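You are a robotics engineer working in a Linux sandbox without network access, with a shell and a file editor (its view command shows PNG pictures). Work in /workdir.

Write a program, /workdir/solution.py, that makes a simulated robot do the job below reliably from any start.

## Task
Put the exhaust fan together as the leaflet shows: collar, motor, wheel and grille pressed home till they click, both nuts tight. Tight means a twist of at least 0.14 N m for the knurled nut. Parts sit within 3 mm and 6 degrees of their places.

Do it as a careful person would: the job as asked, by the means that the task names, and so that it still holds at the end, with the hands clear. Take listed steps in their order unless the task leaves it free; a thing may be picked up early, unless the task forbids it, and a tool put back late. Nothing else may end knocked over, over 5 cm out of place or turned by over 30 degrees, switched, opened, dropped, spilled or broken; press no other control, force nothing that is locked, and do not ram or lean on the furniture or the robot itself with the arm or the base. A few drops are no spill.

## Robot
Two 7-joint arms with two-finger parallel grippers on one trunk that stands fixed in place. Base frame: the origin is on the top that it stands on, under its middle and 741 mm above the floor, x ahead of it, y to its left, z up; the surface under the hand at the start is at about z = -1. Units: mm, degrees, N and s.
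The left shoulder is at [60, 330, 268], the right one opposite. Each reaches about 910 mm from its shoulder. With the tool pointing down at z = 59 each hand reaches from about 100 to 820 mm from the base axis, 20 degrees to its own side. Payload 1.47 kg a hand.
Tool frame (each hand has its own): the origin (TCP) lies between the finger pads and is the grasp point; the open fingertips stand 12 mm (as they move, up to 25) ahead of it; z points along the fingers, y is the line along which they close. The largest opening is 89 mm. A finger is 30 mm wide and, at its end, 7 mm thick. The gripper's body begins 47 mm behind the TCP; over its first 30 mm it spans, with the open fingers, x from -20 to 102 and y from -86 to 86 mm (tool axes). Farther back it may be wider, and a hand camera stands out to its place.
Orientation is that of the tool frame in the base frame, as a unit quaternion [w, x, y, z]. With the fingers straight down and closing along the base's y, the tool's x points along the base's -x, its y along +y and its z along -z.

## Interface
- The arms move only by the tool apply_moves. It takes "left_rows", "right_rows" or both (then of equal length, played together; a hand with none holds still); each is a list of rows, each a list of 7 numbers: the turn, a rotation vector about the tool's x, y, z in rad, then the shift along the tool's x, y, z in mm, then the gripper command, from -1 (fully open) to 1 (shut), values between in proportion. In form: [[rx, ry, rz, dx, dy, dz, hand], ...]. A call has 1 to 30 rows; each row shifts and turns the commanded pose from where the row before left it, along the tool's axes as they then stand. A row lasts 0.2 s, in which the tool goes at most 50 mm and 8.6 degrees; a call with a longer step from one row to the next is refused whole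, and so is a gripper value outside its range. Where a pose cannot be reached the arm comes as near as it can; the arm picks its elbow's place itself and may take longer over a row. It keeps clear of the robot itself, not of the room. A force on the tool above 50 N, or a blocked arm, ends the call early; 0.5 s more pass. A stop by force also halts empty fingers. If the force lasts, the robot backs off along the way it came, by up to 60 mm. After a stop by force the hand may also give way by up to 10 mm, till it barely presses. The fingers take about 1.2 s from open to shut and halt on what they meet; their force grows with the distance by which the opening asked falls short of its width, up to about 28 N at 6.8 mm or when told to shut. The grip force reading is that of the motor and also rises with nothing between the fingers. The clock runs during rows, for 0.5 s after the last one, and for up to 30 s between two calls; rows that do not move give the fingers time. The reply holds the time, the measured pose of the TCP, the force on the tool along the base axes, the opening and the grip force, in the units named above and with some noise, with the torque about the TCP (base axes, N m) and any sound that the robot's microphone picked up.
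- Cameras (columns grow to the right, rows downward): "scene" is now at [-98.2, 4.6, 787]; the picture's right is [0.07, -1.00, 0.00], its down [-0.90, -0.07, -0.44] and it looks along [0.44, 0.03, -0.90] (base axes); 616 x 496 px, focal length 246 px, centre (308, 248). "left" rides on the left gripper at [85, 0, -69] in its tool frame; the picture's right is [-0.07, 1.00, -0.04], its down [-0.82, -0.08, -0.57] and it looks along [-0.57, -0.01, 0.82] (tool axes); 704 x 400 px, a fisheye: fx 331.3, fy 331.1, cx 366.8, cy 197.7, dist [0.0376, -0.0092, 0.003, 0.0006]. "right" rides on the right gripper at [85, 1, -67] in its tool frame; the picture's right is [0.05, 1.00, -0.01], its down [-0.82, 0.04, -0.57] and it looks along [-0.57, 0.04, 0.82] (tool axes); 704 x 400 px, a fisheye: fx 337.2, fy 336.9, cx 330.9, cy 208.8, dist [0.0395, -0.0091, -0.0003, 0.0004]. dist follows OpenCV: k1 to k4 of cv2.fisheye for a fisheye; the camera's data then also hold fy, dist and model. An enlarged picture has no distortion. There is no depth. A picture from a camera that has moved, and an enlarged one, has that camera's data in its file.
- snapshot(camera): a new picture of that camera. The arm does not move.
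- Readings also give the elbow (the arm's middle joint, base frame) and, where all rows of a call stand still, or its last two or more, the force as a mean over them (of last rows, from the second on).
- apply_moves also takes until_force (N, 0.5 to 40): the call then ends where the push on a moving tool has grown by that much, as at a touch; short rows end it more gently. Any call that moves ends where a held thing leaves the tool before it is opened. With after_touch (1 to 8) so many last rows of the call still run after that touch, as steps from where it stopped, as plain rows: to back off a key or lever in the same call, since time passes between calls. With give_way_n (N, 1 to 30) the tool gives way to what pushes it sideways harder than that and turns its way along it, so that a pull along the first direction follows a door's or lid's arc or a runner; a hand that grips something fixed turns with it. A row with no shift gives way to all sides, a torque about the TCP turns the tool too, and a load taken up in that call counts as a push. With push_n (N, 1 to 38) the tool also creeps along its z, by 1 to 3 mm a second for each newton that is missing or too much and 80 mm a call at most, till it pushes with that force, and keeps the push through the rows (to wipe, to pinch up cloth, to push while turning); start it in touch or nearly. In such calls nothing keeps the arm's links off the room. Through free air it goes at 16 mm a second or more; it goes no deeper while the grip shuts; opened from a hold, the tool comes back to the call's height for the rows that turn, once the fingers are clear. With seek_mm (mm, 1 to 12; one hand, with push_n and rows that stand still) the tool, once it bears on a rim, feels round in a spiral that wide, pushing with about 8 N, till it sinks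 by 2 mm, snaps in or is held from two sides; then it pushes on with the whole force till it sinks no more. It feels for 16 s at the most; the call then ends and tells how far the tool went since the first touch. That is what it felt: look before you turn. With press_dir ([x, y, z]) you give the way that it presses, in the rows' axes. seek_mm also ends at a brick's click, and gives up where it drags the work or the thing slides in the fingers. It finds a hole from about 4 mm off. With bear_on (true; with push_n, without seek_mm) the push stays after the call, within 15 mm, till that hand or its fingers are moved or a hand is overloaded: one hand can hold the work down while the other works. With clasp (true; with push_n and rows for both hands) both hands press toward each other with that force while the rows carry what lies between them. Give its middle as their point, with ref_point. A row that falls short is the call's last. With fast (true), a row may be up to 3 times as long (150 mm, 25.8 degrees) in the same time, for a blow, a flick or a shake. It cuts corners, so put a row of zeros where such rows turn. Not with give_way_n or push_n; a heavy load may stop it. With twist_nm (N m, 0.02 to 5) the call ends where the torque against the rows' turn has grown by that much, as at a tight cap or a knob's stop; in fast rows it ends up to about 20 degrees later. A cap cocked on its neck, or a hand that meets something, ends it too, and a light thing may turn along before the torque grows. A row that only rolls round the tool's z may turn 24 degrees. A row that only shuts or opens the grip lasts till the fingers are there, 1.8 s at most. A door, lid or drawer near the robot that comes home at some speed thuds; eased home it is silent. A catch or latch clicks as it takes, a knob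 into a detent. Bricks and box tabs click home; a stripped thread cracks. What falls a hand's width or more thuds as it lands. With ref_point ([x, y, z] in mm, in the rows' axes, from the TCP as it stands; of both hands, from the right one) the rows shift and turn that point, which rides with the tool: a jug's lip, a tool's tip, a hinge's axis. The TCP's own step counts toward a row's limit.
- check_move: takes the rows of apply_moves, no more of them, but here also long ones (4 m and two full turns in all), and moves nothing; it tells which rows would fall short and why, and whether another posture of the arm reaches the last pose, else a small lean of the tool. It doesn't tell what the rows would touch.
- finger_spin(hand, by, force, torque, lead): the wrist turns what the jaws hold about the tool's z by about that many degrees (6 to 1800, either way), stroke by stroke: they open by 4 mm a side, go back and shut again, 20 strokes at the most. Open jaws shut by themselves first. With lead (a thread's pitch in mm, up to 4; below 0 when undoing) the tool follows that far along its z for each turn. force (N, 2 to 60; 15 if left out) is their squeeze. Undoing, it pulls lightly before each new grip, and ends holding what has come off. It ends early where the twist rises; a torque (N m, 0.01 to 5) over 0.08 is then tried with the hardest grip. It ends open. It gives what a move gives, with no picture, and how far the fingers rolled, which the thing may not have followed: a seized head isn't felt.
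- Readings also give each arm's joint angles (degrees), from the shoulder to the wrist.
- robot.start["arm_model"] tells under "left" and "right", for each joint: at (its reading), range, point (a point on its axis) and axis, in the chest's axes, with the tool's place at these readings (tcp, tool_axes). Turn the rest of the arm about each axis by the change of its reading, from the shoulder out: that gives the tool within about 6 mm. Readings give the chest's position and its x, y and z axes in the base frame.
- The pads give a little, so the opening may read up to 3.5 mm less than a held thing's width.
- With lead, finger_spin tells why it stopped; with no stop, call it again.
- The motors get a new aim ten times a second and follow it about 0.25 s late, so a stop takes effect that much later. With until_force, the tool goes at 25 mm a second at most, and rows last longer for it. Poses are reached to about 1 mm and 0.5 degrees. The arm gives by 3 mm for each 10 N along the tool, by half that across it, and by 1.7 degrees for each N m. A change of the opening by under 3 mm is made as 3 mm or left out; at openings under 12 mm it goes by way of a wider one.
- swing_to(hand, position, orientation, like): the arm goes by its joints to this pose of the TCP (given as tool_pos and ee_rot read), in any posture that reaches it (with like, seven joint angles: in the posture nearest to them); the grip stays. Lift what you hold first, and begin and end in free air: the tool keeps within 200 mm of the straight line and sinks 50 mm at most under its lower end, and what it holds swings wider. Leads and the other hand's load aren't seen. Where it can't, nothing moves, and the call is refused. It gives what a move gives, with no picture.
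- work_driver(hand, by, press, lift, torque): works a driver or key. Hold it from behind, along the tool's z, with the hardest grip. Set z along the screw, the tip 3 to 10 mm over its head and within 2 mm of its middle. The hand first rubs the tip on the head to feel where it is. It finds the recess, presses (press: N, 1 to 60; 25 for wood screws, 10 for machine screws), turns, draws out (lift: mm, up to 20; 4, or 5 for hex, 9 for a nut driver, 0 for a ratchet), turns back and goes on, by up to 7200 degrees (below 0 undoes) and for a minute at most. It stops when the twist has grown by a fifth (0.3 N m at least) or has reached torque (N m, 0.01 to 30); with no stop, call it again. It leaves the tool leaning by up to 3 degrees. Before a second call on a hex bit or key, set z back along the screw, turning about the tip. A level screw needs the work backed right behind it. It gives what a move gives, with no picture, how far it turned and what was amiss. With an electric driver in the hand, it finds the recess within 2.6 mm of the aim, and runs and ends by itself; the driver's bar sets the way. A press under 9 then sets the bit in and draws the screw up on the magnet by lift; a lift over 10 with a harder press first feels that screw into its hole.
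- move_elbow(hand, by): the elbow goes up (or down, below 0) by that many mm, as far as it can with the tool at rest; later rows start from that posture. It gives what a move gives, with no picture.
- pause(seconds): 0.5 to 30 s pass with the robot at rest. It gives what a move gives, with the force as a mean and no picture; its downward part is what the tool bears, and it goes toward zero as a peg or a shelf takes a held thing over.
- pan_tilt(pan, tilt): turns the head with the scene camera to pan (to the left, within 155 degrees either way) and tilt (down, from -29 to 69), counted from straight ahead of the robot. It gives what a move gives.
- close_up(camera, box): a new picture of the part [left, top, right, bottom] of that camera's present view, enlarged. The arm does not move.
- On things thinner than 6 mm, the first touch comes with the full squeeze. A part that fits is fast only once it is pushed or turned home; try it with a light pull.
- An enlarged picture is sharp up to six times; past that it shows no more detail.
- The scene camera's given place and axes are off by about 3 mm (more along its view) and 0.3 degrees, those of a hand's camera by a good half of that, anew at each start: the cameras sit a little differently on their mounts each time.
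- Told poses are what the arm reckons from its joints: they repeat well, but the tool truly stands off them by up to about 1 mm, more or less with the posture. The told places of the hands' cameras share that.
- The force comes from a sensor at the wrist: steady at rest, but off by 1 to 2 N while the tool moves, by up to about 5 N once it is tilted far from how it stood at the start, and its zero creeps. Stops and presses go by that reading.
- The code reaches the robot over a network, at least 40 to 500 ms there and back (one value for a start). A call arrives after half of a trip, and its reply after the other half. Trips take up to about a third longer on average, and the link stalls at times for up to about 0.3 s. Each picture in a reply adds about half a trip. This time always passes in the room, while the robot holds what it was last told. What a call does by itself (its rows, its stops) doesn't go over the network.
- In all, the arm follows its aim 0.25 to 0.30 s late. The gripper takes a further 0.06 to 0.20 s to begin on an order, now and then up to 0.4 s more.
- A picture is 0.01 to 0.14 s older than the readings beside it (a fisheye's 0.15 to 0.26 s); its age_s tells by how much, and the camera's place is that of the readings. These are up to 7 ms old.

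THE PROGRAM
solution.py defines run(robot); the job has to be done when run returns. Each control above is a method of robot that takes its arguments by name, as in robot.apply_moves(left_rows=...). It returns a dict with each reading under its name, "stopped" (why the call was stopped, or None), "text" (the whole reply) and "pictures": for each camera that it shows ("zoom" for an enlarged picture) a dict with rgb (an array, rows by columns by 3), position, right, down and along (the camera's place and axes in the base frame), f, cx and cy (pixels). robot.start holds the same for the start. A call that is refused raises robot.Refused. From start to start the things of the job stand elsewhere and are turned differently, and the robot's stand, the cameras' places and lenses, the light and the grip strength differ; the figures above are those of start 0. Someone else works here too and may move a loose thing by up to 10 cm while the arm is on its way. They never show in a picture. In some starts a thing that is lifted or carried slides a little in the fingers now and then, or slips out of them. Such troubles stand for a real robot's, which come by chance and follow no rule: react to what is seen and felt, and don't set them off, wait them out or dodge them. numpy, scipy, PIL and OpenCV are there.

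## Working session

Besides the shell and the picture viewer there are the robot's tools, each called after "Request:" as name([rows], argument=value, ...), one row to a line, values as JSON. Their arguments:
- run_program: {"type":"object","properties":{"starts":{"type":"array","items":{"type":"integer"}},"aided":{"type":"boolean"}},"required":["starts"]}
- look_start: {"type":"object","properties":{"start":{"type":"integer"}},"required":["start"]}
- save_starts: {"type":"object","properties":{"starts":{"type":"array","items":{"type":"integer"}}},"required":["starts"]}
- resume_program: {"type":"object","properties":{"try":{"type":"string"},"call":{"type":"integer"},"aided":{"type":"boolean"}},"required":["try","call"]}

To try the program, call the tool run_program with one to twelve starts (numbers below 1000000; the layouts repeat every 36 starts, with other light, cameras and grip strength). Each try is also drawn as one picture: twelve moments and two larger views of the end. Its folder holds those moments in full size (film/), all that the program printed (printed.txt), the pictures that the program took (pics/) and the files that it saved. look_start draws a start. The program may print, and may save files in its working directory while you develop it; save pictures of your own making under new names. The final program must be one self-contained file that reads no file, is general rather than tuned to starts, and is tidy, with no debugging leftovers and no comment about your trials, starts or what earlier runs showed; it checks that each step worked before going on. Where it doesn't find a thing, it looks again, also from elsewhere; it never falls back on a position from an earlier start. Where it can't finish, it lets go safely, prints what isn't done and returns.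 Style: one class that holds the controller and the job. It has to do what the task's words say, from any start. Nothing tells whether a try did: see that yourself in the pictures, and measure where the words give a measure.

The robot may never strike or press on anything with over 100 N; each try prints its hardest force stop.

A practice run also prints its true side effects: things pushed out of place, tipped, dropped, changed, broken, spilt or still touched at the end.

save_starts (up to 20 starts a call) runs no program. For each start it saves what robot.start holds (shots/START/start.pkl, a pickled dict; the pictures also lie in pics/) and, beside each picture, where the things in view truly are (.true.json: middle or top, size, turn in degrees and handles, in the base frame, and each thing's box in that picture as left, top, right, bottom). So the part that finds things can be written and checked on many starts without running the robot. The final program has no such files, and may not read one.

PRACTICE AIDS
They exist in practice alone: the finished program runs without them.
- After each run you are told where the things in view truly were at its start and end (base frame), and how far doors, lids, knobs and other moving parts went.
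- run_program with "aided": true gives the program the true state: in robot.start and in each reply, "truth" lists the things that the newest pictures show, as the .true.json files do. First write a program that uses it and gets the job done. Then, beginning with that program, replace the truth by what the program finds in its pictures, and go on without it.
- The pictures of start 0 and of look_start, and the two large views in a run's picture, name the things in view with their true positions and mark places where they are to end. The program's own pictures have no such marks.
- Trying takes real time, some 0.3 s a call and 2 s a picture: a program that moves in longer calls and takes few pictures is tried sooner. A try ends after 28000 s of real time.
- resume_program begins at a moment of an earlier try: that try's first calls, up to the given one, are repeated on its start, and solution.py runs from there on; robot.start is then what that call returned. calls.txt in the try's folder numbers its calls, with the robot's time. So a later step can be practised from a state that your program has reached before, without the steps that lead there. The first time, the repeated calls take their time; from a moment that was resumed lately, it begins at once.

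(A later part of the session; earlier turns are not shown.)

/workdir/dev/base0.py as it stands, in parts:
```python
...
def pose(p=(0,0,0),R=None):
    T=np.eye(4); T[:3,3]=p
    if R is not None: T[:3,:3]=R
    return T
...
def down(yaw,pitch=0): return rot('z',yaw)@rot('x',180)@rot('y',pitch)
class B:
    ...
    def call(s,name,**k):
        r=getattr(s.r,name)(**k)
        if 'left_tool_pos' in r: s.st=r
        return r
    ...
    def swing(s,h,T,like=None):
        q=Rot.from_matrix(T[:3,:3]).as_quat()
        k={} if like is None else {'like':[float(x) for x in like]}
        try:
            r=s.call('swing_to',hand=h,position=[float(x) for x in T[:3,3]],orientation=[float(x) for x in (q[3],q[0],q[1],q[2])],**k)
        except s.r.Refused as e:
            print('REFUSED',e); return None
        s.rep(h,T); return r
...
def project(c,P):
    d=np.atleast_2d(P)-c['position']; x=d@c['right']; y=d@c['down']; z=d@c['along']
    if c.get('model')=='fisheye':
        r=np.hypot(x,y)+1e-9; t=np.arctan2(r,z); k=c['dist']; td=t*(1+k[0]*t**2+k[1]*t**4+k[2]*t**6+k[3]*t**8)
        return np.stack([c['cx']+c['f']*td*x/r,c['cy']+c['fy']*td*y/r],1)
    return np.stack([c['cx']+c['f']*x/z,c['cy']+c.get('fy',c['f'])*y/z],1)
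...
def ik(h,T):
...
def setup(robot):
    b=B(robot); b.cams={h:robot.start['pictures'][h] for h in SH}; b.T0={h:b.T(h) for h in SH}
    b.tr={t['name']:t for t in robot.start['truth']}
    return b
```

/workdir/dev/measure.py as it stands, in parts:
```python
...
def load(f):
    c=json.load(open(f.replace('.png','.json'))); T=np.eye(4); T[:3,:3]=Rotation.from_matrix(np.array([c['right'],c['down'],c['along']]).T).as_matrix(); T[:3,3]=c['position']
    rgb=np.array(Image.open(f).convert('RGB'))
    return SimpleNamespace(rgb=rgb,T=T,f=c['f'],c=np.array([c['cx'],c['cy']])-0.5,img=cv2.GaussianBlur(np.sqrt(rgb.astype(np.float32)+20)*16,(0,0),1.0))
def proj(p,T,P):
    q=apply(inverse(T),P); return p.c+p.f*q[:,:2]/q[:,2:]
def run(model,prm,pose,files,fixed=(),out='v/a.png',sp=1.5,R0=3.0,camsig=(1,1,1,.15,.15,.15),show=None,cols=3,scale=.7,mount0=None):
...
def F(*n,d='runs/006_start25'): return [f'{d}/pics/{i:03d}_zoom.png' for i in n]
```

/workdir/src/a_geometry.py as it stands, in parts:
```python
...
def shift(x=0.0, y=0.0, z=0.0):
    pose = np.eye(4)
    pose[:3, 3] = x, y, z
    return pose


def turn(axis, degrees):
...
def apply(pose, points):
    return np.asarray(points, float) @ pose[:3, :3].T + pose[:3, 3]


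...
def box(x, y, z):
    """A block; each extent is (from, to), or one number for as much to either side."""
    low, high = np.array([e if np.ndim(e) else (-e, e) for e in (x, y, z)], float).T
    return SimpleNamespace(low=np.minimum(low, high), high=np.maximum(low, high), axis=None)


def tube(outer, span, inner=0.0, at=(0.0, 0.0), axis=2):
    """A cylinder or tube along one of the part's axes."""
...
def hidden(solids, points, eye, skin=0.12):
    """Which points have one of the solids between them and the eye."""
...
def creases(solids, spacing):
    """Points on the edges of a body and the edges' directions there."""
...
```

View /workdir/v/a.png

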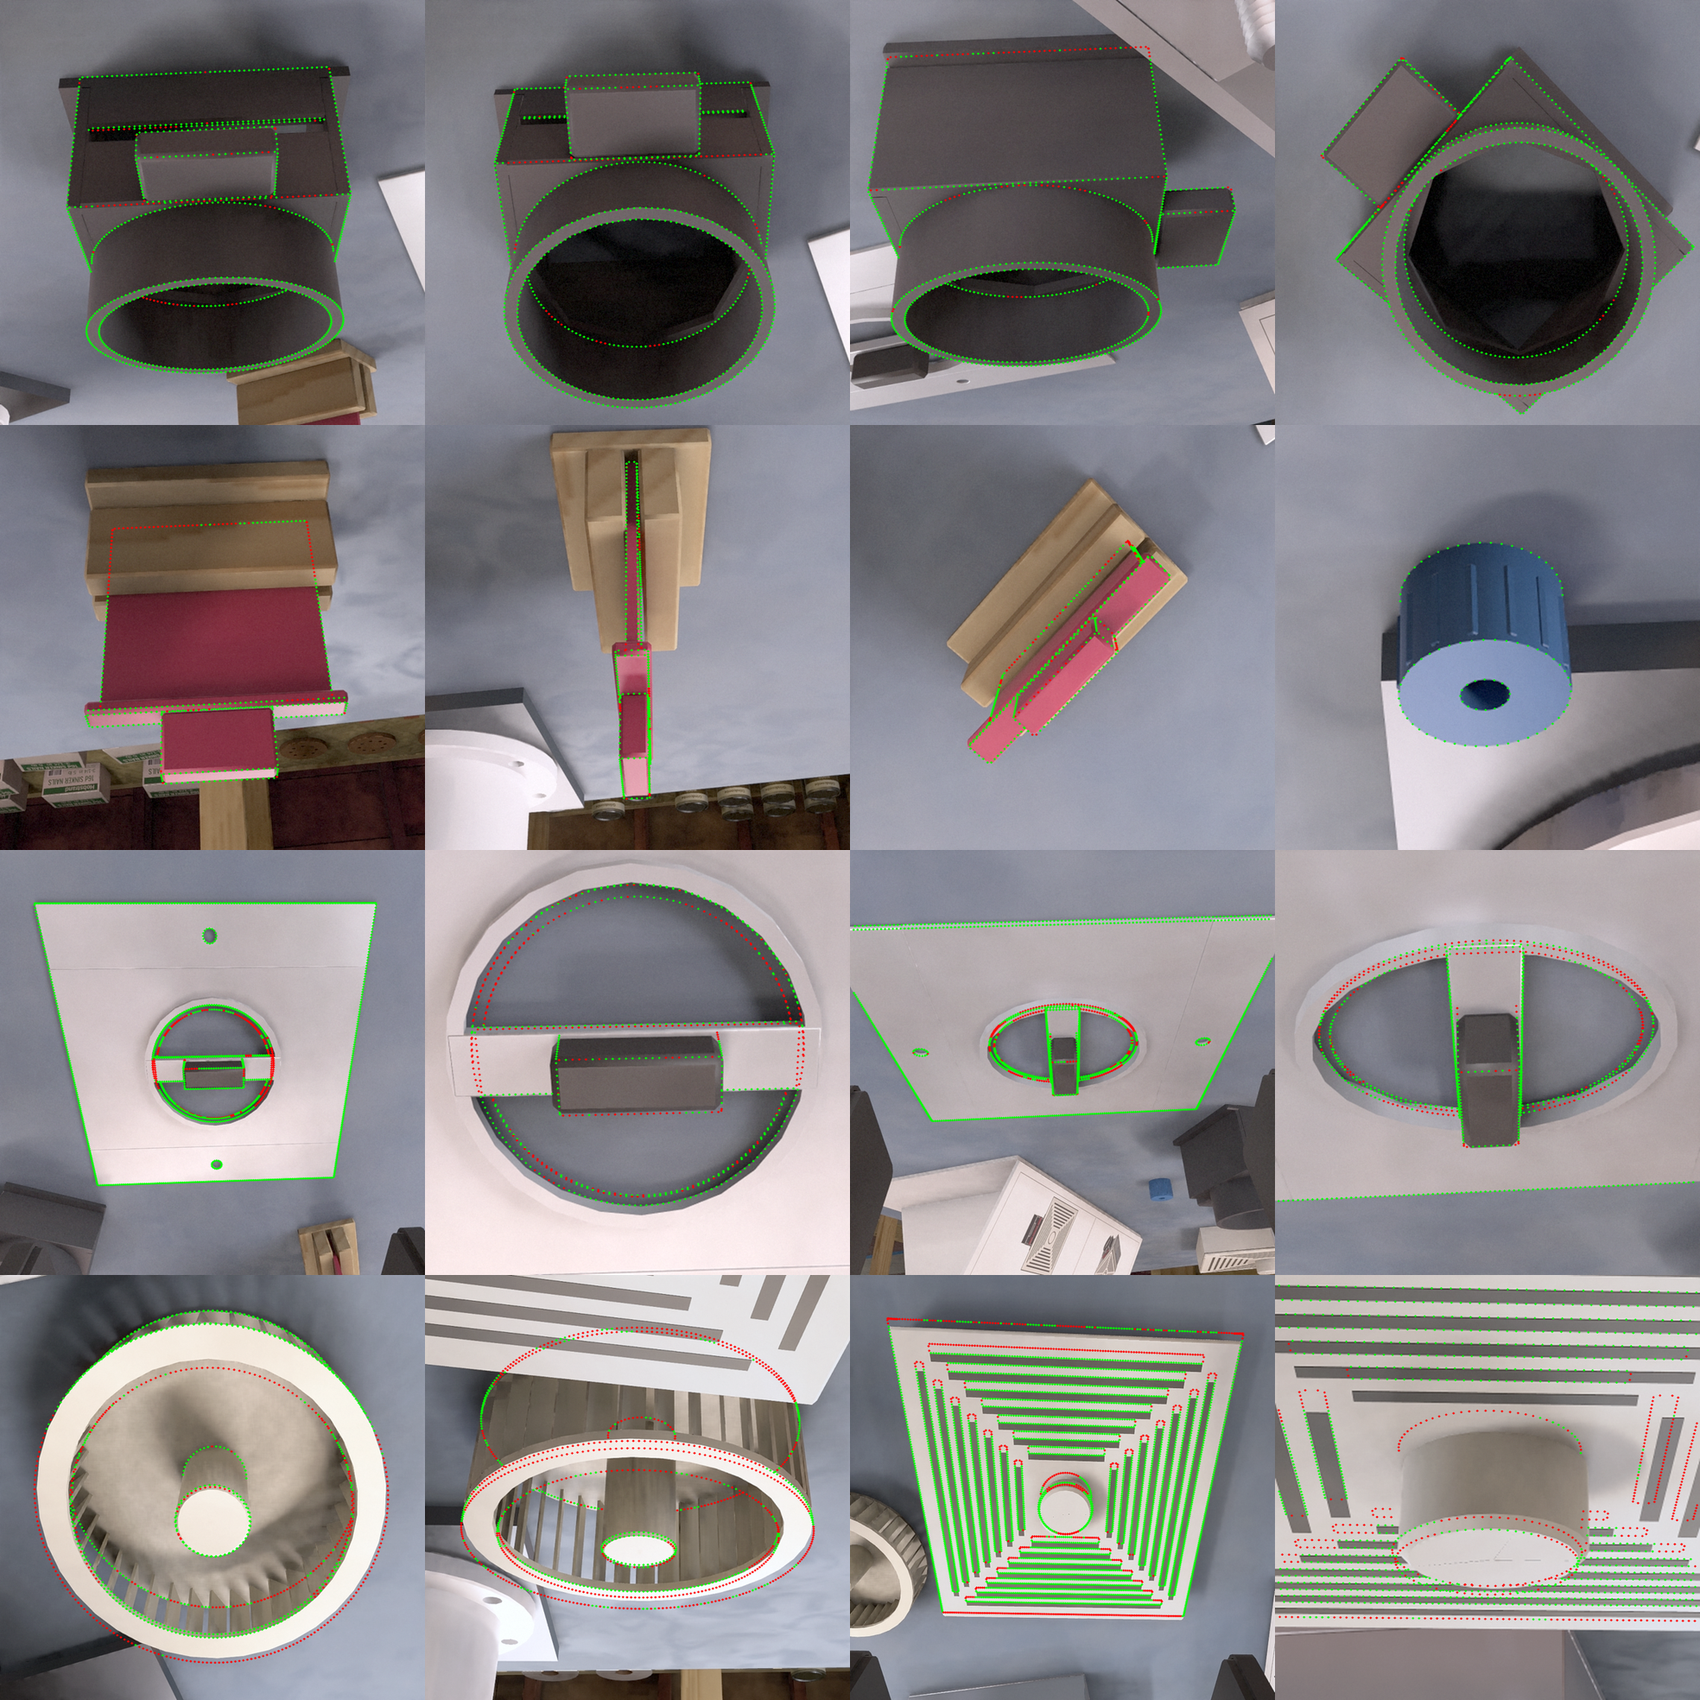

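```bash
cd /workdir; cat > dev/m3.py <<'E'
from measure import *
Z=-8.2
m0=[ 0.25,-0.15,0.1,0.09,-0.14,-0.07]; cs=(.3,.3,.3,.04,.04,.04)
def collar(w,h,d,ft,fw,fh,s0,s1,sw,t0,t1,tw,th,ro,ri,zc,e):
    S=[box((0,s0),w,(0,h)),box((s1,d),w,(0,h)),box((s0,s1),w,(0,3)),box((t0,t1),tw,(h,th)),tube(ro,(d,e),ri,(0,zc),0)]
    return S+[box((s0,s1),(s*sw,s*w),(0,h)) for s in (-1,1)]+[box((0,ft),(s*w,s*fw),(0,fh)) for s in (-1,1)]
prm=dict(w=39,h=78,d=46,ft=3,fw=45,fh=78,s0=20,s1=25,sw=35,t0=36,t1=46,tw=18,th=100,ro=38,ri=34.3,zc=39,e=68)
S=collar(**prm); P,D=creases(S,1.5); print(np.abs(P[:,1]).max(), (np.abs(P[:,1])>40).sum(), S[-1])
run(collar,prm,shift(393,-235,Z)@turn('z',51+180)@turn('y',-90)@shift(0,0,-50),F(6,12,18,24,30),fixed=('e',),out='v/c.png',show=[0,1,2,4],cols=4,R0=1.5,mount0=m0,camsig=cs)
def flap(bt,bw,h,ct,cw,ch,tt,tw,th): return [box(bt,bw,(0,h)),box(ct,cw,(h,ch)),box(tt,tw,(ch,th))]
run(flap,dict(bt=1.5,bw=34,h=66,ct=5,cw=38,ch=70,tt=4,tw=16,th=88),shift(271,-465,Z+8)@turn('z',-96)@turn('y',-1),F(36,42,48),fixed=('th',),out='v/f.png',cols=4,R0=2,mount0=m0,camsig=cs)
def plate(a,t,ro,ri,rh,bw,b0,hx,hy,ht,sx,sr): return [box(a,a,(0,t)),tube(ro,(t,rh),ri),box(bw,ri+1,(b0,rh)),box(hx,hy,(rh,ht))]+[tube(sr,(t,t),at=(s*sx,0)) for s in(-1,1)]
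run(plate,dict(a=95,t=2,ro=45,ri=41,rh=5,bw=8,b0=2,hx=6,hy=20,ht=23,sx=79,sr=4),shift(479,-426,Z)@turn('z',-18.3),F(89,90,96,97),fixed=('a',),out='v/p.png',cols=4,R0=2,mount0=m0,camsig=cs)
def wheel(ro,ri,h,r0,b,hr,ht,hc): return [tube(ro,(0,b)),tube(ro,(r0,h),ri),tube(hr,(b,ht-1)),tube(hc,(ht,ht))]
run(wheel,dict(ro=54,ri=44,h=39,r0=37,b=2,hr=12,ht=46,hc=11),shift(197,214,Z),F(102,108),fixed=('ht',),out='v/w.png',cols=2,R0=3)
def grille(a,h,kr,kt,kc,s0,ds,sw,l0):
    S=[box(a,a,(0,h)),tube(kr,(h,kt-2)),tube(kc,(kt,kt))]
    for k in range(7):
        for s in (-1,1):
            c=s0+k*ds; S+=[box((s*c-sw,s*c+sw),c-l0,(h,h)),box(c-l0,(s*c-sw,s*c+sw),(h,h))]
    return S
run(grille,dict(a=100,h=36,kr=18,kt=56,kc=16,s0=32,ds=9,sw=2,l0=7),shift(378,254,Z)@turn('z',-97.8),F(114,119,120),fixed=('a','kt'),out='v/g.png',show=[0,2],cols=2,R0=1.5)
ims=[Image.open(f'v/{k}.png') for k in 'cfpwg']
W=Image.new('RGB',(492*4,492*4))
for im,xy in zip(ims,[(0,0),(0,1),(0,2),(0,3),(2,3)]): W.paste(im,(492*xy[0],492*xy[1]))
W.resize((1400,1400),Image.LANCZOS).save('v/a.png')
E
python3 dev/m3.py
```

```text
45.0 240 namespace(low=array([ 0., 39.,  0.]), high=array([ 3., 45., 78.]), axis=None)
{'w': 38.83, 'h': 77.9, 'd': 46.06, 'ft': 3.6, 'fw': 45.06, 'fh': 77.88, 's0': 19.58, 's1': 24.48, 'sw': 34.8, 't0': 36.42, 't1': 45.14, 'tw': 17.94, 'th': 99.61, 'ro': 37.84, 'ri': 34.26, 'zc': 38.96, 'e': 68.0}
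pose [ 0.42  0.21 -0.09  0.44  0.03 -0.02] mount [ 0.25 -0.08  0.16  0.09 -0.11 -0.06] maxview [0.27 0.28 0.11 0.03 0.02 0.03]
[(0.82, 0.12), (0.78, 0.12), (0.79, 0.11), (0.82, 0.1), (0.82, 0.12)]
{'bt': 1.68, 'bw': 33.91, 'h': 66.5, 'ct': 4.8, 'cw': 37.42, 'ch': 70.25, 'tt': 3.78, 'tw': 15.74, 'th': 88.0}
pose [ 0.52  0.89  0.45  0.12 -0.47  0.52] mount [ 0.47 -0.18  0.32  0.06 -0.15 -0.09] maxview [0.18 0.2  0.37 0.01 0.02 0.03]
[(0.66, 0.17), (0.82, 0.16), (0.57, 0.15)]
{'a': 95.0, 't': 2.0, 'ro': 45.94, 'ri': 41.36, 'rh': 4.1, 'bw': 8.35, 'b0': 3.18, 'hx': 6.67, 'hy': 19.65, 'ht': 22.01, 'sx': 78.93, 'sr': 3.84}
pose [ 0.41  0.73  0.31  0.09 -0.06  0.09] mount [ 0.25 -0.15  0.13  0.11 -0.14 -0.06] maxview [0.03 0.06 0.12 0.01 0.01 0.04]
[(0.81, 0.29), (0.52, 0.18), (0.74, 0.23), (0.53, 0.14)]
{'ro': 56.03, 'ri': 46.91, 'h': 39.87, 'r0': 36.88, 'b': 0.87, 'hr': 12.0, 'ht': 46.0, 'hc': 11.06}
pose [-0.83  0.06  0.18 -0.   -0.03 -0.  ] mount [ 0.26 -0.53 -0.59  0.04  0.    0.06] maxview [0.15 0.08 0.07 0.01 0.01 0.  ]
[(0.79, 0.13), (0.72, 0.11)]
{'a': 100.0, 'h': 35.49, 'kr': 17.35, 'kt': 56.0, 'kc': 15.95, 's0': 31.73, 'ds': 9.13, 'sw': 2.27, 'l0': 7.09}
pose [ 1.26 -0.19  1.98 -0.13 -0.39 -0.1 ] mount [-0.02  0.99  0.72 -0.26 -0.05 -0.19] maxview [0.7  0.12 0.76 0.06 0.08 0.02]
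[(0.75, 0.35), (0.66, 0.29), (0.43, 0.12)]
```

View /workdir/v/a.png

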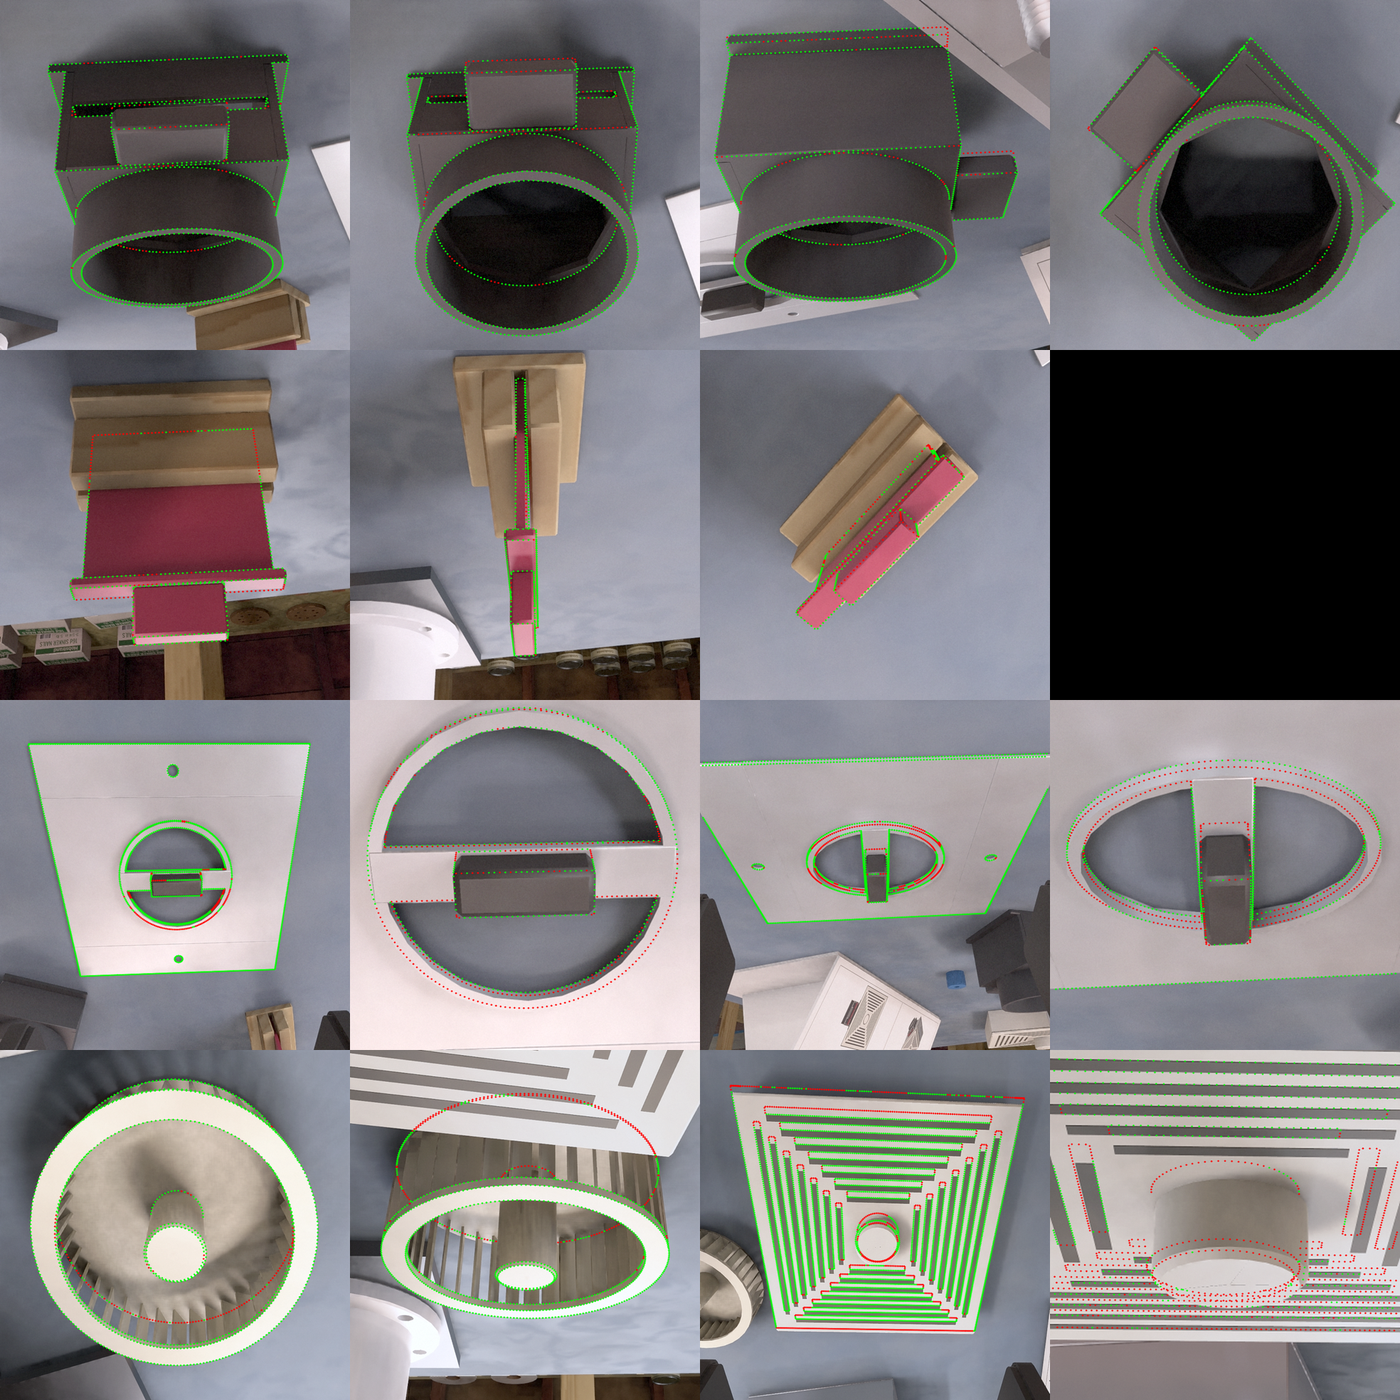

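```bash
cd /workdir; cat > dev/m4.py <<'E'
from measure import *
Z=-8.2
m0=[ 0.25,-0.15,0.1,0.09,-0.14,-0.07]; cs=(.3,.3,.3,.04,.04,.04)
P,D=creases([box((0,20),39,(0,78)),box((0,3),45,(0,78))],1.5); print((np.abs(P[:,1])>40).sum())
def plate(a,t,ro,ri,rh,bw,b0,b1,hx,hy,ht,sx,sr): return [box(a,a,(0,t)),tube(ro,(t,rh),ri),box(bw,45,(b0,b1)),box(hx,hy,(b1,ht))]+[tube(sr,(t,t),at=(s*sx,0)) for s in(-1,1)]
run(plate,dict(a=95,t=2,ro=46,ri=41.4,rh=6,bw=8,b0=4,b1=7,hx=6,hy=20,ht=23,sx=79,sr=4),shift(479.6,-425.4,Z)@turn('z',-18.2),F(89,90,96,97),fixed=('a',),out='v/p.png',show=[1,3],cols=2,R0=1.5,mount0=m0,camsig=cs)
def grille(a,h,kr,kt,kc,s0,ds,sw,l0,n):
    S=[box(a,a,(0,h)),tube(kr,(h,kt-2)),tube(kc,(kt,kt))]
    for k in range(n):
        for s in (-1,1):
            c=s0+k*ds; S+=[box((s*c-sw,s*c+sw),c-l0,(h,h)),box(c-l0,(s*c-sw,s*c+sw),(h,h))]
    return S
G=shift(378,254,Z)@turn('z',-97.8)
ims=[]
for f in F(114,119):
    p=load(f)
    for h in (36,):
        g=np.stack(np.meshgrid(np.arange(-123,123,.5),np.arange(123,-123,-.5),[h]),-1).reshape(-1,3)
        uv=proj(p,p.T,apply(G,g)).reshape(492,492,2).astype(np.float32); im=cv2.remap(p.rgb,uv[...,0],uv[...,1],cv2.INTER_LINEAR)
        for ax,line in (('x',im[246,:].mean(1)),('y',im[::-1,246].mean(1))):
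            d=np.abs(np.diff(line)); k=[i for i in range(1,490) if d[i]>12 and d[i]>=d[i-1] and d[i]>d[i+1]]; print(ax,np.array(k)*.5-122.75)
        cv2.rectangle(im,(46,46),(446,446),(0,255,0)); ims.append(Image.fromarray(im))
W=Image.new('RGB',(492*4,492))
W.paste(Image.open('v/p.png'),(0,0))
for i,im in enumerate(ims): W.paste(im,(492*(2+i),0))
W.save('v/a.png')
E
python3 dev/m4.py
```

```text
240
{'a': 95.0, 't': 1.99, 'ro': 45.75, 'ri': 41.66, 'rh': 7.01, 'bw': 7.93, 'b0': 2.29, 'b1': 7.25, 'hx': 6.7, 'hy': 19.66, 'ht': 22.04, 'sx': 78.92, 'sr': 3.83}
pose [-0.07 -0.3   0.3   0.06 -0.02 -0.  ] mount [ 0.28 -0.12  0.17  0.11 -0.12 -0.05] maxview [0.12 0.18 0.42 0.02 0.02 0.02]
[(0.85, 0.19), (0.77, 0.13), (0.83, 0.16), (0.76, 0.1)]
x [-98.25 -96.25 -85.25 -81.25 -76.25 -72.25 -67.25 -63.25 -58.25 -54.25 -49.25 -45.25 -40.25 -35.75 -30.75 -26.75 -14.75  -9.25  -6.25  29.25  33.75  37.75  42.75  46.75  52.25  55.75  61.25  65.25
  70.25  74.25  79.25  83.25  88.25  92.25 103.25]
y [-99.75 -87.75 -83.75 -78.75 -74.75 -69.75 -65.75 -60.75 -56.75 -51.75 -47.75 -42.75 -38.75 -33.25 -29.25 -17.25 -12.75  14.25  18.75  29.75  31.25  35.25  40.25  44.25  49.25  53.25  58.25  62.25
  67.75  71.75  76.75  80.75  85.75  89.75 100.25 101.75]
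x [-96.25 -92.75 -81.75 -76.75 -72.25 -67.75 -63.25 -58.75 -53.75 -49.25 -44.25 -39.75 -35.25 -30.75 -25.75 -21.25  -9.25  32.25  40.75  60.25  61.25  80.25  82.75  86.25  92.25  96.25 100.25 111.25]
y [-120.75 -119.25 -117.75 -112.25 -110.75 -106.75 -104.75 -103.75 -102.75 -100.75  -89.75  -85.25  -80.25  -76.25  -71.25  -67.25  -61.75  -57.75  -52.75  -48.25  -43.25  -39.25  -34.25  -29.75
   31.75   35.75   40.75   45.25   50.25   54.25   59.25   63.75   68.75   72.75   77.75   82.25   87.25   91.75  102.75]
```

View /workdir/v/a.png

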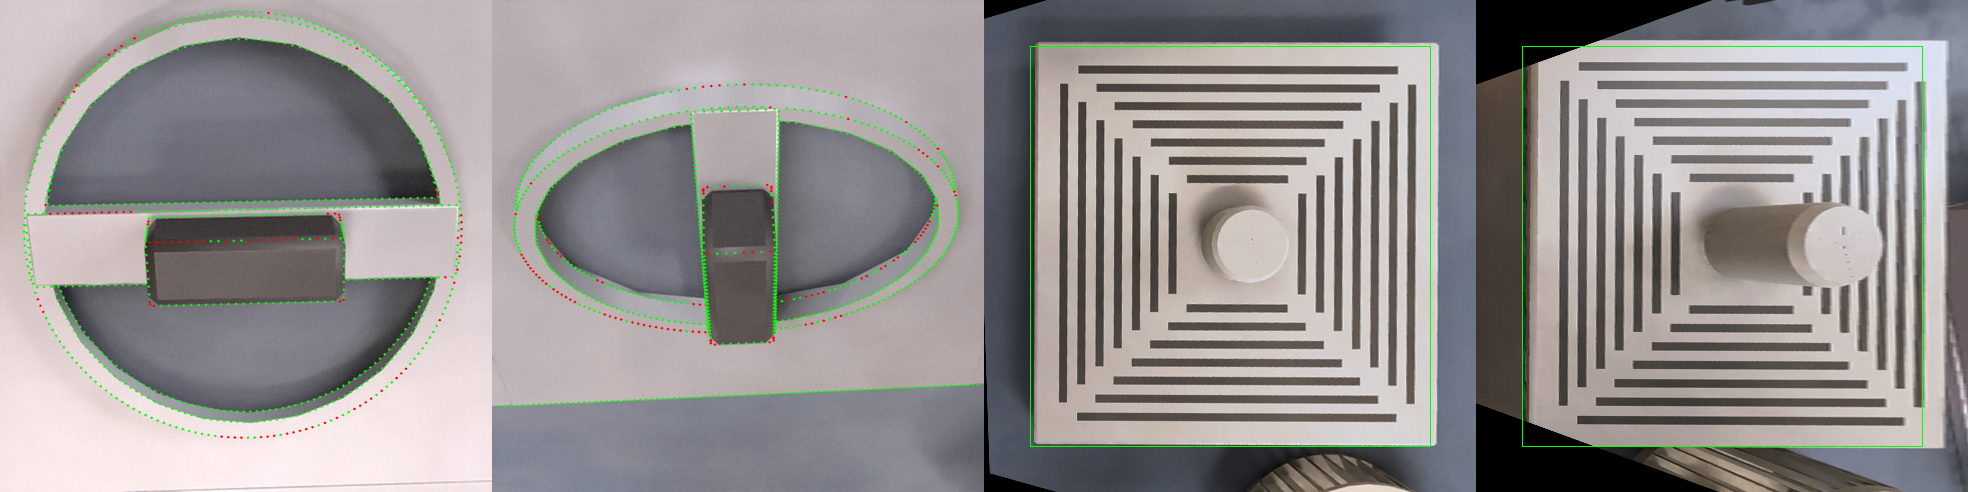

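```bash
cd /workdir; grep -n "box((0,ft)" dev/m2.py | cut -c1-200; cat > dev/m5.py <<'E'
from measure import *
Z=-8.2
def collar(w,h,d,ft,fw,fh,s0,s1,sw,t0,t1,tw,th,ro,ri,zc,e):
    S=[box((0,s0),w,(0,h)),box((s1,d),w,(0,h)),box((s0,s1),w,(0,3)),box((0,ft),fw,(0,fh)),box((t0,t1),tw,(h,th)),tube(ro,(d,e),ri,(0,zc),0)]
    return S+[box((s0,s1),(s*sw,s*w),(0,h)) for s in (-1,1)]
S=collar(w=39,h=78,d=44,ft=3,fw=45,fh=78,s0=18,s1=23,sw=36,t0=33,t1=43,tw=17,th=100,ro=37,ri=34,zc=39,e=68)
P,D=creases(S,1.5); print((np.abs(P[:,1])>40).sum(), ((np.abs(P[:,1])>40)&~hidden(S,P,np.array([150,200,40.]))).sum())
def grille(a,h,kr,kt,kc,s0,ds,sw,l0):
    S=[box(a,a,(0,h)),tube(kr,(h,kt-2)),tube(kc,(kt,kt))]
    for k in range(7):
        for s in (-1,1):
            c=s0+k*ds; S+=[box((s*c-sw,s*c+sw),c-l0,(h,h)),box(c-l0,(s*c-sw,s*c+sw),(h,h))]
    return S
run(grille,dict(a=100,h=38,kr=18,kt=56,kc=16,s0=32,ds=9,sw=2,l0=7),shift(378,254,Z)@turn('z',-98.1)@shift(1,1),F(114,119,120),fixed=('kt',),out='v/g.png',show=[2],cols=1,R0=2,mount0=[.2,-.6,-.6,0,0,0])
def motor(r,h,b0,b1,br,cr,ch,sr,st): return [tube(r,(0,h)),tube(br,(b0,b1)),tube(cr,(h,ch)),tube(sr,(ch,st-1.5)),tube(sr-1.5,(st,st))]
run(motor,dict(r=26,h=32,b0=10,b1=22,br=26.7,cr=7,ch=35,sr=4,st=56),shift(159,-36,-1),F(9,d='runs/003_start0'),fixed=('st',),out='v/m.png',cols=1,R0=5,camsig=(3,3,1,.3,.3,.3),scale=.8)
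p=load(F(1,d='runs/003_start0')[0]); im=p.rgb.copy()
L=shift(673,35,-1)@turn('z',-86)
g=np.stack(np.meshgrid(np.arange(-246,246,1.),np.arange(400,-92,-1.),[0]),-1).reshape(-1,3)
B=L@shift(0,-96.5,1.5)@turn('x',62)
uv=proj(p,p.T,apply(B,g)).reshape(492,492,2).astype(np.float32); im=cv2.remap(p.rgb,uv[...,0],uv[...,1],cv2.INTER_LINEAR)
cv2.rectangle(im,(36,103),(456,400),(0,255,0))
W=Image.new('RGB',(492*4,492))
W.paste(Image.open('v/g.png'),(0,0));W.paste(Image.open('v/m.png'),(492,0));W.paste(Image.fromarray(im),(984,0));W.paste(Image.open('shots/34/pics/000_scene.png').crop((350,110,550,310)).resize((492,492),Image.LANCZOS),(1476,0))
W.save('v/a.png')
E
python3 dev/m5.py
```

```text
11:    S=[box((0,s0),w,(0,h)),box((s1,d),w,(0,h)),box((s0,s1),w,(0,3)),box((0,ft),fw,(0,fh)),box((t0,t1),tw,(h,th)),tube(ro,(d,e),ri,(0,zc),0)]
240 114
{'a': 98.5, 'h': 38.27, 'kr': 17.74, 'kt': 56.0, 'kc': 15.76, 's0': 31.66, 'ds': 8.9, 'sw': 1.99, 'l0': 6.92}
pose [ 0.47  0.18 -0.61  0.06  0.02  0.02] mount [ 0.   -1.    3.6   0.07 -0.07  0.05] maxview [0.02 1.   0.32 0.07 0.02 0.01]
[(0.89, 0.15), (0.89, 0.14), (0.84, 0.09)]
{'r': 26.62, 'h': 27.34, 'b0': 10.0, 'b1': 22.0, 'br': 26.7, 'cr': 6.23, 'ch': 27.85, 'sr': 3.98, 'st': 56.0}
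pose [ 0.4  -0.25 -0.21  0.   -0.2   0.  ] mount [-0.63 -0.06 -0.23 -0.23 -0.08  0.02] maxview [0.01 0.   0.02 0.   0.   0.  ]
[(0.76, 0.17)]
```

View /workdir/v/a.png

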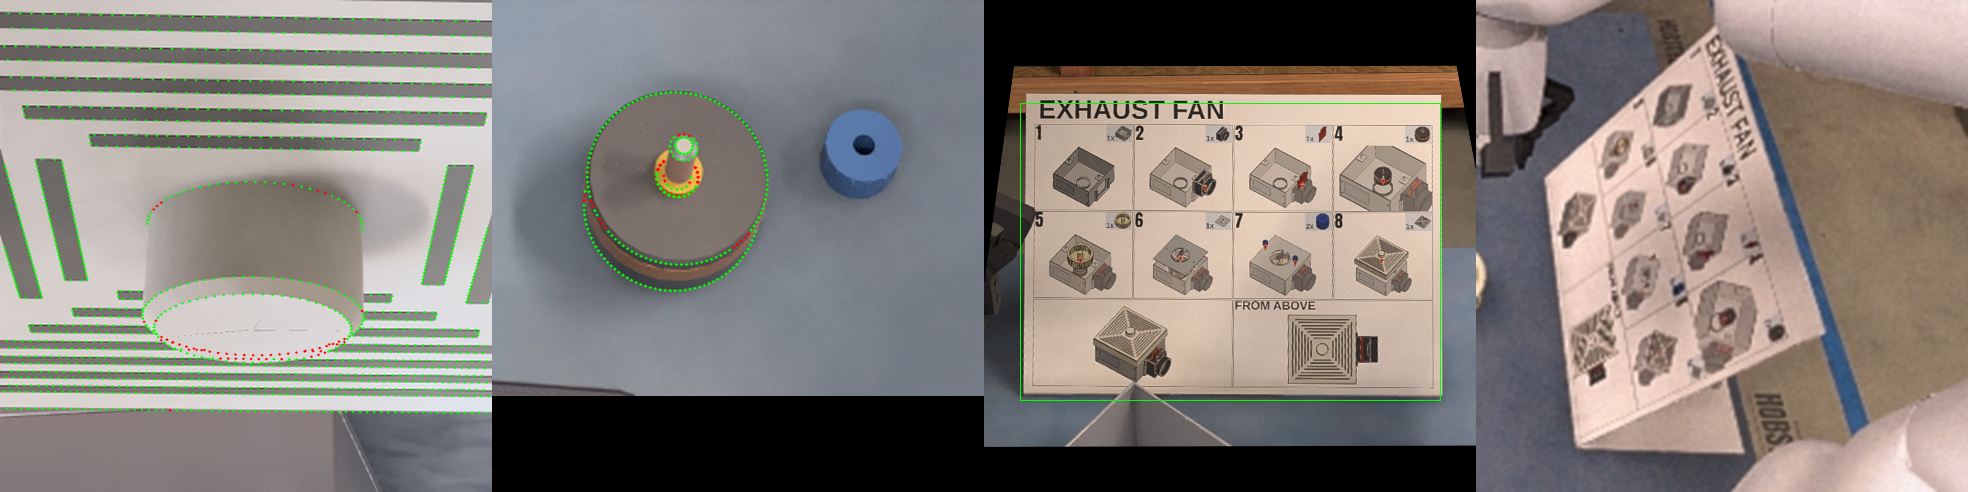

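```bash
cd /workdir
python3 - <<'E'
import sys,json,pickle,glob
sys.path.insert(0,'dev'); sys.path.insert(0,'src')
from base0 import project
from a_geometry import *
np.set_printoptions(precision=2,suppress=True,linewidth=200)
ring=lambda r,z,n=24:np.array([[r*np.cos(a),r*np.sin(a),z] for a in np.linspace(0,6.28,n,endpoint=False)])
pts={'fan housing':(ring(60,50),150),'damper flap':(np.array([[0,y,z] for y in(-10,0,10) for z in (60,70,80)]),75),'inlet plate':(ring(68,2),150),'duct collar':(ring(36,55),80),'fan motor':(ring(17,28),50),'blower wheel':(ring(51,40),85),'knurled nut':(ring(5,12),30),'fan grille':(ring(8,56),160)}
out={k:[] for k in pts}; mats=[]
for d in glob.glob('shots/*'):
    if d=='shots/22': continue
    c=pickle.load(open(d+'/start.pkl','rb'))['pictures']['scene']
    for t in json.load(open(d+'/pics/000_scene.true.json'))['things']:
        if t['name'] not in pts: continue
        T=shift(*t['centre'][:2],t['foot_top_z'][0])@turn('z',t['yaw'])
        def col(P):
            uv=np.clip(project(c,apply(T,P)).astype(int),0,[615,495]); return np.median(np.log(c['rgb'][uv[:,1],uv[:,0]]+10.),0)
        a=col(pts[t['name']][0]); m=col(ring(pts[t['name']][1],0)); f=lambda v:[v.mean(),v[0]-v[2],v[0]-v[1]]
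        out[t['name']].append(f(a-m)+f(a)); mats.append(f(m))
for k,v in out.items():
    print(k); print(np.percentile(v,[0,8,50,92,100],axis=0).T.round(2).tolist())
print('mat',np.percentile(mats,[1,8,50,92,99],axis=0).T.round(2).tolist())
E
cat dev/base0.py > solution.py; cat >> solution.py <<'E'
def run(robot):
    b=setup(robot); h='left'
    T=pose([380,250,250],down(0)); b.swing(h,T,ik(h,T))
    def raw(*row,n=1,z=0,**k):
        b.call('apply_moves',left_rows=[[*row,-1]]*n+[[0,0,0,0,0,0,-1]]*z,**k); M=b.T(h)
        print(row,n,z,k,b.st['clock'],M[:3,3]-T[:3,3],np.degrees(Rot.from_matrix(T[:3,:3].T@M[:3,:3]).as_rotvec()))
    def pa():
        b.call('pause',seconds=1); M=b.T(h); print('   pause',b.st['clock'],M[:3,3]-T[:3,3],np.degrees(Rot.from_matrix(T[:3,:3].T@M[:3,:3]).as_rotvec()))
    pa();pa()
    for i in range(3): raw(0,0,0,0,0,0)
    for i in range(5): raw(0,0,0,.3,0,0)
    pa()
    for i in range(5): raw(0,0,0,-.3,0,0)
    pa()
    for i in range(3): raw(0,0,0,0,.5,0)
    for i in range(3): raw(0,0,0,0,-.5,0)
    raw(0,0,0,0,0,40,n=2);pa();raw(0,0,0,0,0,0);pa()
    for i in range(4): raw(0,0,0,0,0,2,n=2)
    pa()
    raw(0,0,0,0,0,2,n=5,until_force=5);pa()
    raw(0,0,0,0,0,-2,n=13);pa()
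    raw(0,0,0,0,0,-40,n=2,z=2);pa()
    for i in range(3):
        raw(0,0,0,40,30,0,n=2);raw(0,0,0,-40,-30,0,n=2)
    pa()
    for i in range(4): raw(0,0,0,20,0,0,n=1)
    pa()
    p=robot.snapshot(camera='left')['pictures']['left']; print([repr(list(p[k])) for k in ('position','right')], b.st['left_ee_rot'])
E
```

```text
fan housing
[[-0.08, -0.03, 0.12, 0.37, 0.55], [0.02, 0.1, 0.19, 0.26, 0.35], [-0.0, 0.05, 0.1, 0.15, 0.18], [4.57, 4.65, 4.84, 5.03, 5.15], [0.03, 0.08, 0.17, 0.25, 0.28], [-0.02, 0.02, 0.08, 0.15, 0.18]]
damper flap
[[-1.53, -1.25, -0.51, 0.04, 0.26], [-0.04, 0.06, 1.29, 1.98, 2.45], [-0.08, -0.0, 1.07, 1.42, 1.59], [3.24, 3.53, 4.26, 5.13, 5.58], [0.0, 0.3, 1.19, 1.88, 2.41], [0.0, 0.14, 1.04, 1.41, 1.52]]
inlet plate
[[0.07, 0.18, 0.34, 0.51, 0.58], [0.13, 0.17, 0.22, 0.28, 0.34], [0.08, 0.1, 0.12, 0.14, 0.2], [4.74, 4.84, 5.09, 5.34, 5.47], [-0.02, 0.04, 0.13, 0.21, 0.26], [-0.04, -0.01, 0.07, 0.14, 0.16]]
duct collar
[[-1.14, -0.95, -0.66, -0.03, 0.21], [-0.03, 0.04, 0.16, 0.24, 0.27], [-0.02, 0.02, 0.1, 0.15, 0.16], [3.55, 3.71, 3.99, 4.78, 5.57], [-0.05, -0.01, 0.09, 0.2, 0.28], [-0.06, -0.03, 0.07, 0.14, 0.16]]
fan motor
[[-1.35, -0.67, -0.42, -0.13, 0.45], [0.1, 0.19, 0.29, 0.37, 0.51], [0.06, 0.11, 0.16, 0.2, 0.28], [3.63, 3.87, 4.17, 4.54, 5.29], [0.04, 0.08, 0.2, 0.3, 0.43], [0.01, 0.04, 0.13, 0.21, 0.26]]
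blower wheel
[[-0.35, -0.0, 0.55, 0.84, 0.94], [-0.07, 0.04, 0.32, 0.42, 0.53], [-0.06, 0.01, 0.12, 0.19, 0.25], [4.4, 4.68, 5.27, 5.5, 5.57], [-0.06, 0.12, 0.25, 0.37, 0.47], [-0.01, 0.0, 0.09, 0.19, 0.3]]
knurled nut
[[-0.98, -0.35, -0.05, 0.11, 0.58], [-1.02, -0.69, -0.54, -0.38, 0.19], [-0.48, -0.3, -0.2, -0.1, 0.1], [3.75, 4.4, 4.64, 4.92, 5.44], [-1.11, -0.79, -0.63, -0.48, 0.18], [-0.53, -0.36, -0.24, -0.13, 0.13]]
fan grille
[[-0.18, 0.14, 0.66, 0.87, 0.96], [-0.14, 0.06, 0.27, 0.34, 0.38], [-0.12, 0.01, 0.13, 0.17, 0.2], [4.16, 4.96, 5.25, 5.49, 5.56], [-0.11, 0.06, 0.18, 0.3, 0.31], [-0.05, 0.01, 0.09, 0.17, 0.18]]
mat [[4.23, 4.43, 4.71, 5.03, 5.39], [-0.23, -0.17, -0.08, 0.04, 0.22], [-0.15, -0.12, -0.04, 0.05, 0.14]]
```

Request:
run_program(starts=[25], aided=true)

```text
start 25: the program ran to its end; ended at 75 s after 52 calls; force stops 0; side effects: none; picture: runs/007_start25/film.png
truly, at the start (base frame, mm): fan housing middle [281.0, -48.0, 45.0], turned -87.0 degrees; damper flap middle [271.0, -465.0, 44.0], turned -96.0 degrees; inlet plate middle [479.0, -426.0, 3.0], turned -18.0 degrees; duct collar middle [393.0, -235.0, 26.0], turned 51.0 degrees; fan motor middle [94.0, -148.0, 20.0], turned 147.0 degrees; blower wheel middle [197.0, 214.0, 15.0], turned 2.0 degrees; knurled nut middle [477.0, -127.0, 0.0], turned 73.0 degrees; knurled nut middle [147.0, -279.0, 0.0], turned 58.0 degrees; fan grille middle [378.0, 254.0, 20.0], turned -98.0 degrees; slotted block middle [271.0, -466.0, 10.0], turned -96.0 degrees; leaflet middle [659.0, -53.0, 125.0], turned -87.0 degrees
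truly, at the end (base frame, mm): fan housing middle [281.0, -48.0, 45.0], turned -87.0 degrees; damper flap middle [271.0, -465.0, 44.0], turned -96.0 degrees; inlet plate middle [479.0, -426.0, 3.0], turned -18.0 degrees; duct collar middle [393.0, -235.0, 26.0], turned 51.0 degrees; fan motor middle [94.0, -148.0, 20.0], turned 147.0 degrees; blower wheel middle [197.0, 214.0, 15.0], turned 2.0 degrees; knurled nut middle [477.0, -127.0, 0.0], turned 73.0 degrees; knurled nut middle [147.0, -279.0, 0.0], turned 58.0 degrees; fan grille middle [378.0, 254.0, 20.0], turned -98.0 degrees; slotted block middle [271.0, -466.0, 10.0], turned -96.0 degrees; leaflet middle [659.0, -53.0, 125.0], turned -87.0 degrees
0.3  0. ] [0.23 0.   0.  ]
(0, 0, 0, -0.3, 0, 0) 1 0 {} 21.6 [ 0.7 -0.3  0. ] [0.23 0.   0.  ]
(0, 0, 0, -0.3, 0, 0) 1 0 {} 22.6 [-0.3 -0.1 -0.1] [0.23 0.   0.  ]
   pause 24.4 [-0.3 -0.1  0. ] [0.23 0.   0.  ]
(0, 0, 0, 0, 0.5, 0) 1 0 {} 25.4 [-0.3 -0.1  0. ] [0.23 0.   0.  ]
(0, 0, 0, 0, 0.5, 0) 1 0 {} 26.5 [-0.5 -1.1 -0.3] [0.23 0.   0.  ]
(0, 0, 0, 0, 0.5, 0) 1 0 {} 27.5 [-0.5 -1.  -0.3] [0.23 0.   0.  ]
(0, 0, 0, 0, -0.5, 0) 1 0 {} 28.5 [-0.5 -1.  -0.3] [0.23 0.   0.  ]
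(0, 0, 0, 0, -0.5, 0) 1 0 {} 29.5 [-0.5 -1.  -0.3] [0.23 0.   0.  ]
(0, 0, 0, 0, -0.5, 0) 1 0 {} 30.5 [-0.2  0.  -0.1] [0.23 0.   0.  ]
(0, 0, 0, 0, 0, 40) 2 0 {} 31.7 [ -0.5  -0.2 -80.3] [ 0.23 -0.23 -0.  ]
   pause 33.5 [ -0.5  -0.2 -80.1] [0.23 0.   0.  ]
(0, 0, 0, 0, 0, 0) 1 0 {} 34.5 [ -0.5  -0.2 -80.1] [0.23 0.   0.  ]
   pause 36.3 [ -0.5  -0.2 -80.1] [0.23 0.   0.  ]
(0, 0, 0, 0, 0, 2) 2 0 {} 37.5 [ -0.4  -0.1 -84. ] [0.23 0.   0.  ]
(0, 0, 0, 0, 0, 2) 2 0 {} 38.7 [ -0.3  -0.2 -88.2] [0.23 0.   0.  ]
(0, 0, 0, 0, 0, 2) 2 0 {} 40.0 [ -0.1  -0.2 -91.8] [ 0.23 -0.11 -0.  ]
(0, 0, 0, 0, 0, 2) 2 0 {} 41.2 [  0.1  -0.4 -96.4] [0.23 0.   0.  ]
   pause 43.0 [  0.1  -0.3 -96.2] [0.23 0.   0.  ]
(0, 0, 0, 0, 0, 2) 5 0 {'until_force': 5} 44.8 [  -0.7   -0.2 -105.8] [0.23 0.   0.  ]
   pause 46.6 [  -0.3   -0.2 -105.6] [0.23 0.   0.  ]
(0, 0, 0, 0, 0, -2) 13 0 {} 50.0 [  0.   -0.3 -80.4] [0.23 0.   0.  ]
   pause 51.8 [ -0.1  -0.3 -80.4] [0.23 0.   0.  ]
(0, 0, 0, 0, 0, -40) 2 2 {} 53.4 [-0.6 -0.3 -0.6] [0.23 0.   0.  ]
   pause 55.2 [-0.4 -0.3  0.4] [0.23 0.   0.  ]
(0, 0, 0, 40, 30, 0) 2 0 {} 57.2 [ 79.2 -59.2  -0.4] [0.23 0.   0.  ]
(0, 0, 0, -40, -30, 0) 2 0 {} 59.2 [ 0.8 -0.5 -0.1] [0.23 0.   0.  ]
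(0, 0, 0, 40, 30, 0) 2 0 {} 61.2 [ 78.9 -59.1   0.6] [0.23 0.   0.  ]
(0, 0, 0, -40, -30, 0) 2 0 {} 63.2 [ 0.7 -0.8  1. ] [0.23 0.   0.  ]
(0, 0, 0, 40, 30, 0) 2 0 {} 65.2 [ 79.5 -59.1   0.2] [0.23 0.   0.  ]
(0, 0, 0, -40, -30, 0) 2 0 {} 67.2 [-0.1 -0.7  0.7] [0.23 0.   0.  ]
   pause 69.0 [-0.2 -1.   0.6] [0.23 0.   0.  ]
(0, 0, 0, 20, 0, 0) 1 0 {} 70.0 [20.2 -0.7  0.5] [ 0.23 -0.11 -0.  ]
(0, 0, 0, 20, 0, 0) 1 0 {} 71.1 [40.5 -0.4  0.4] [ 0.23 -0.11 -0.  ]
(0, 0, 0, 20, 0, 0) 1 0 {} 72.1 [59.8 -0.6  0.4] [ 0.23 -0.11 -0.  ]
(0, 0, 0, 20, 0, 0) 1 0 {} 73.1 [80.1 -0.8  0.2] [ 0.23 -0.11 -0.  ]
   pause 74.9 [79.7 -0.9  0.2] [0.23 0.   0.  ]
['[np.float64(542.1), np.float64(245.1), np.float64(317.1)]', '[np.float64(0.035), np.float64(-0.9993), np.float64(0.0186)]'] [-0.002, 1.0, 0.0, 0.0]
```

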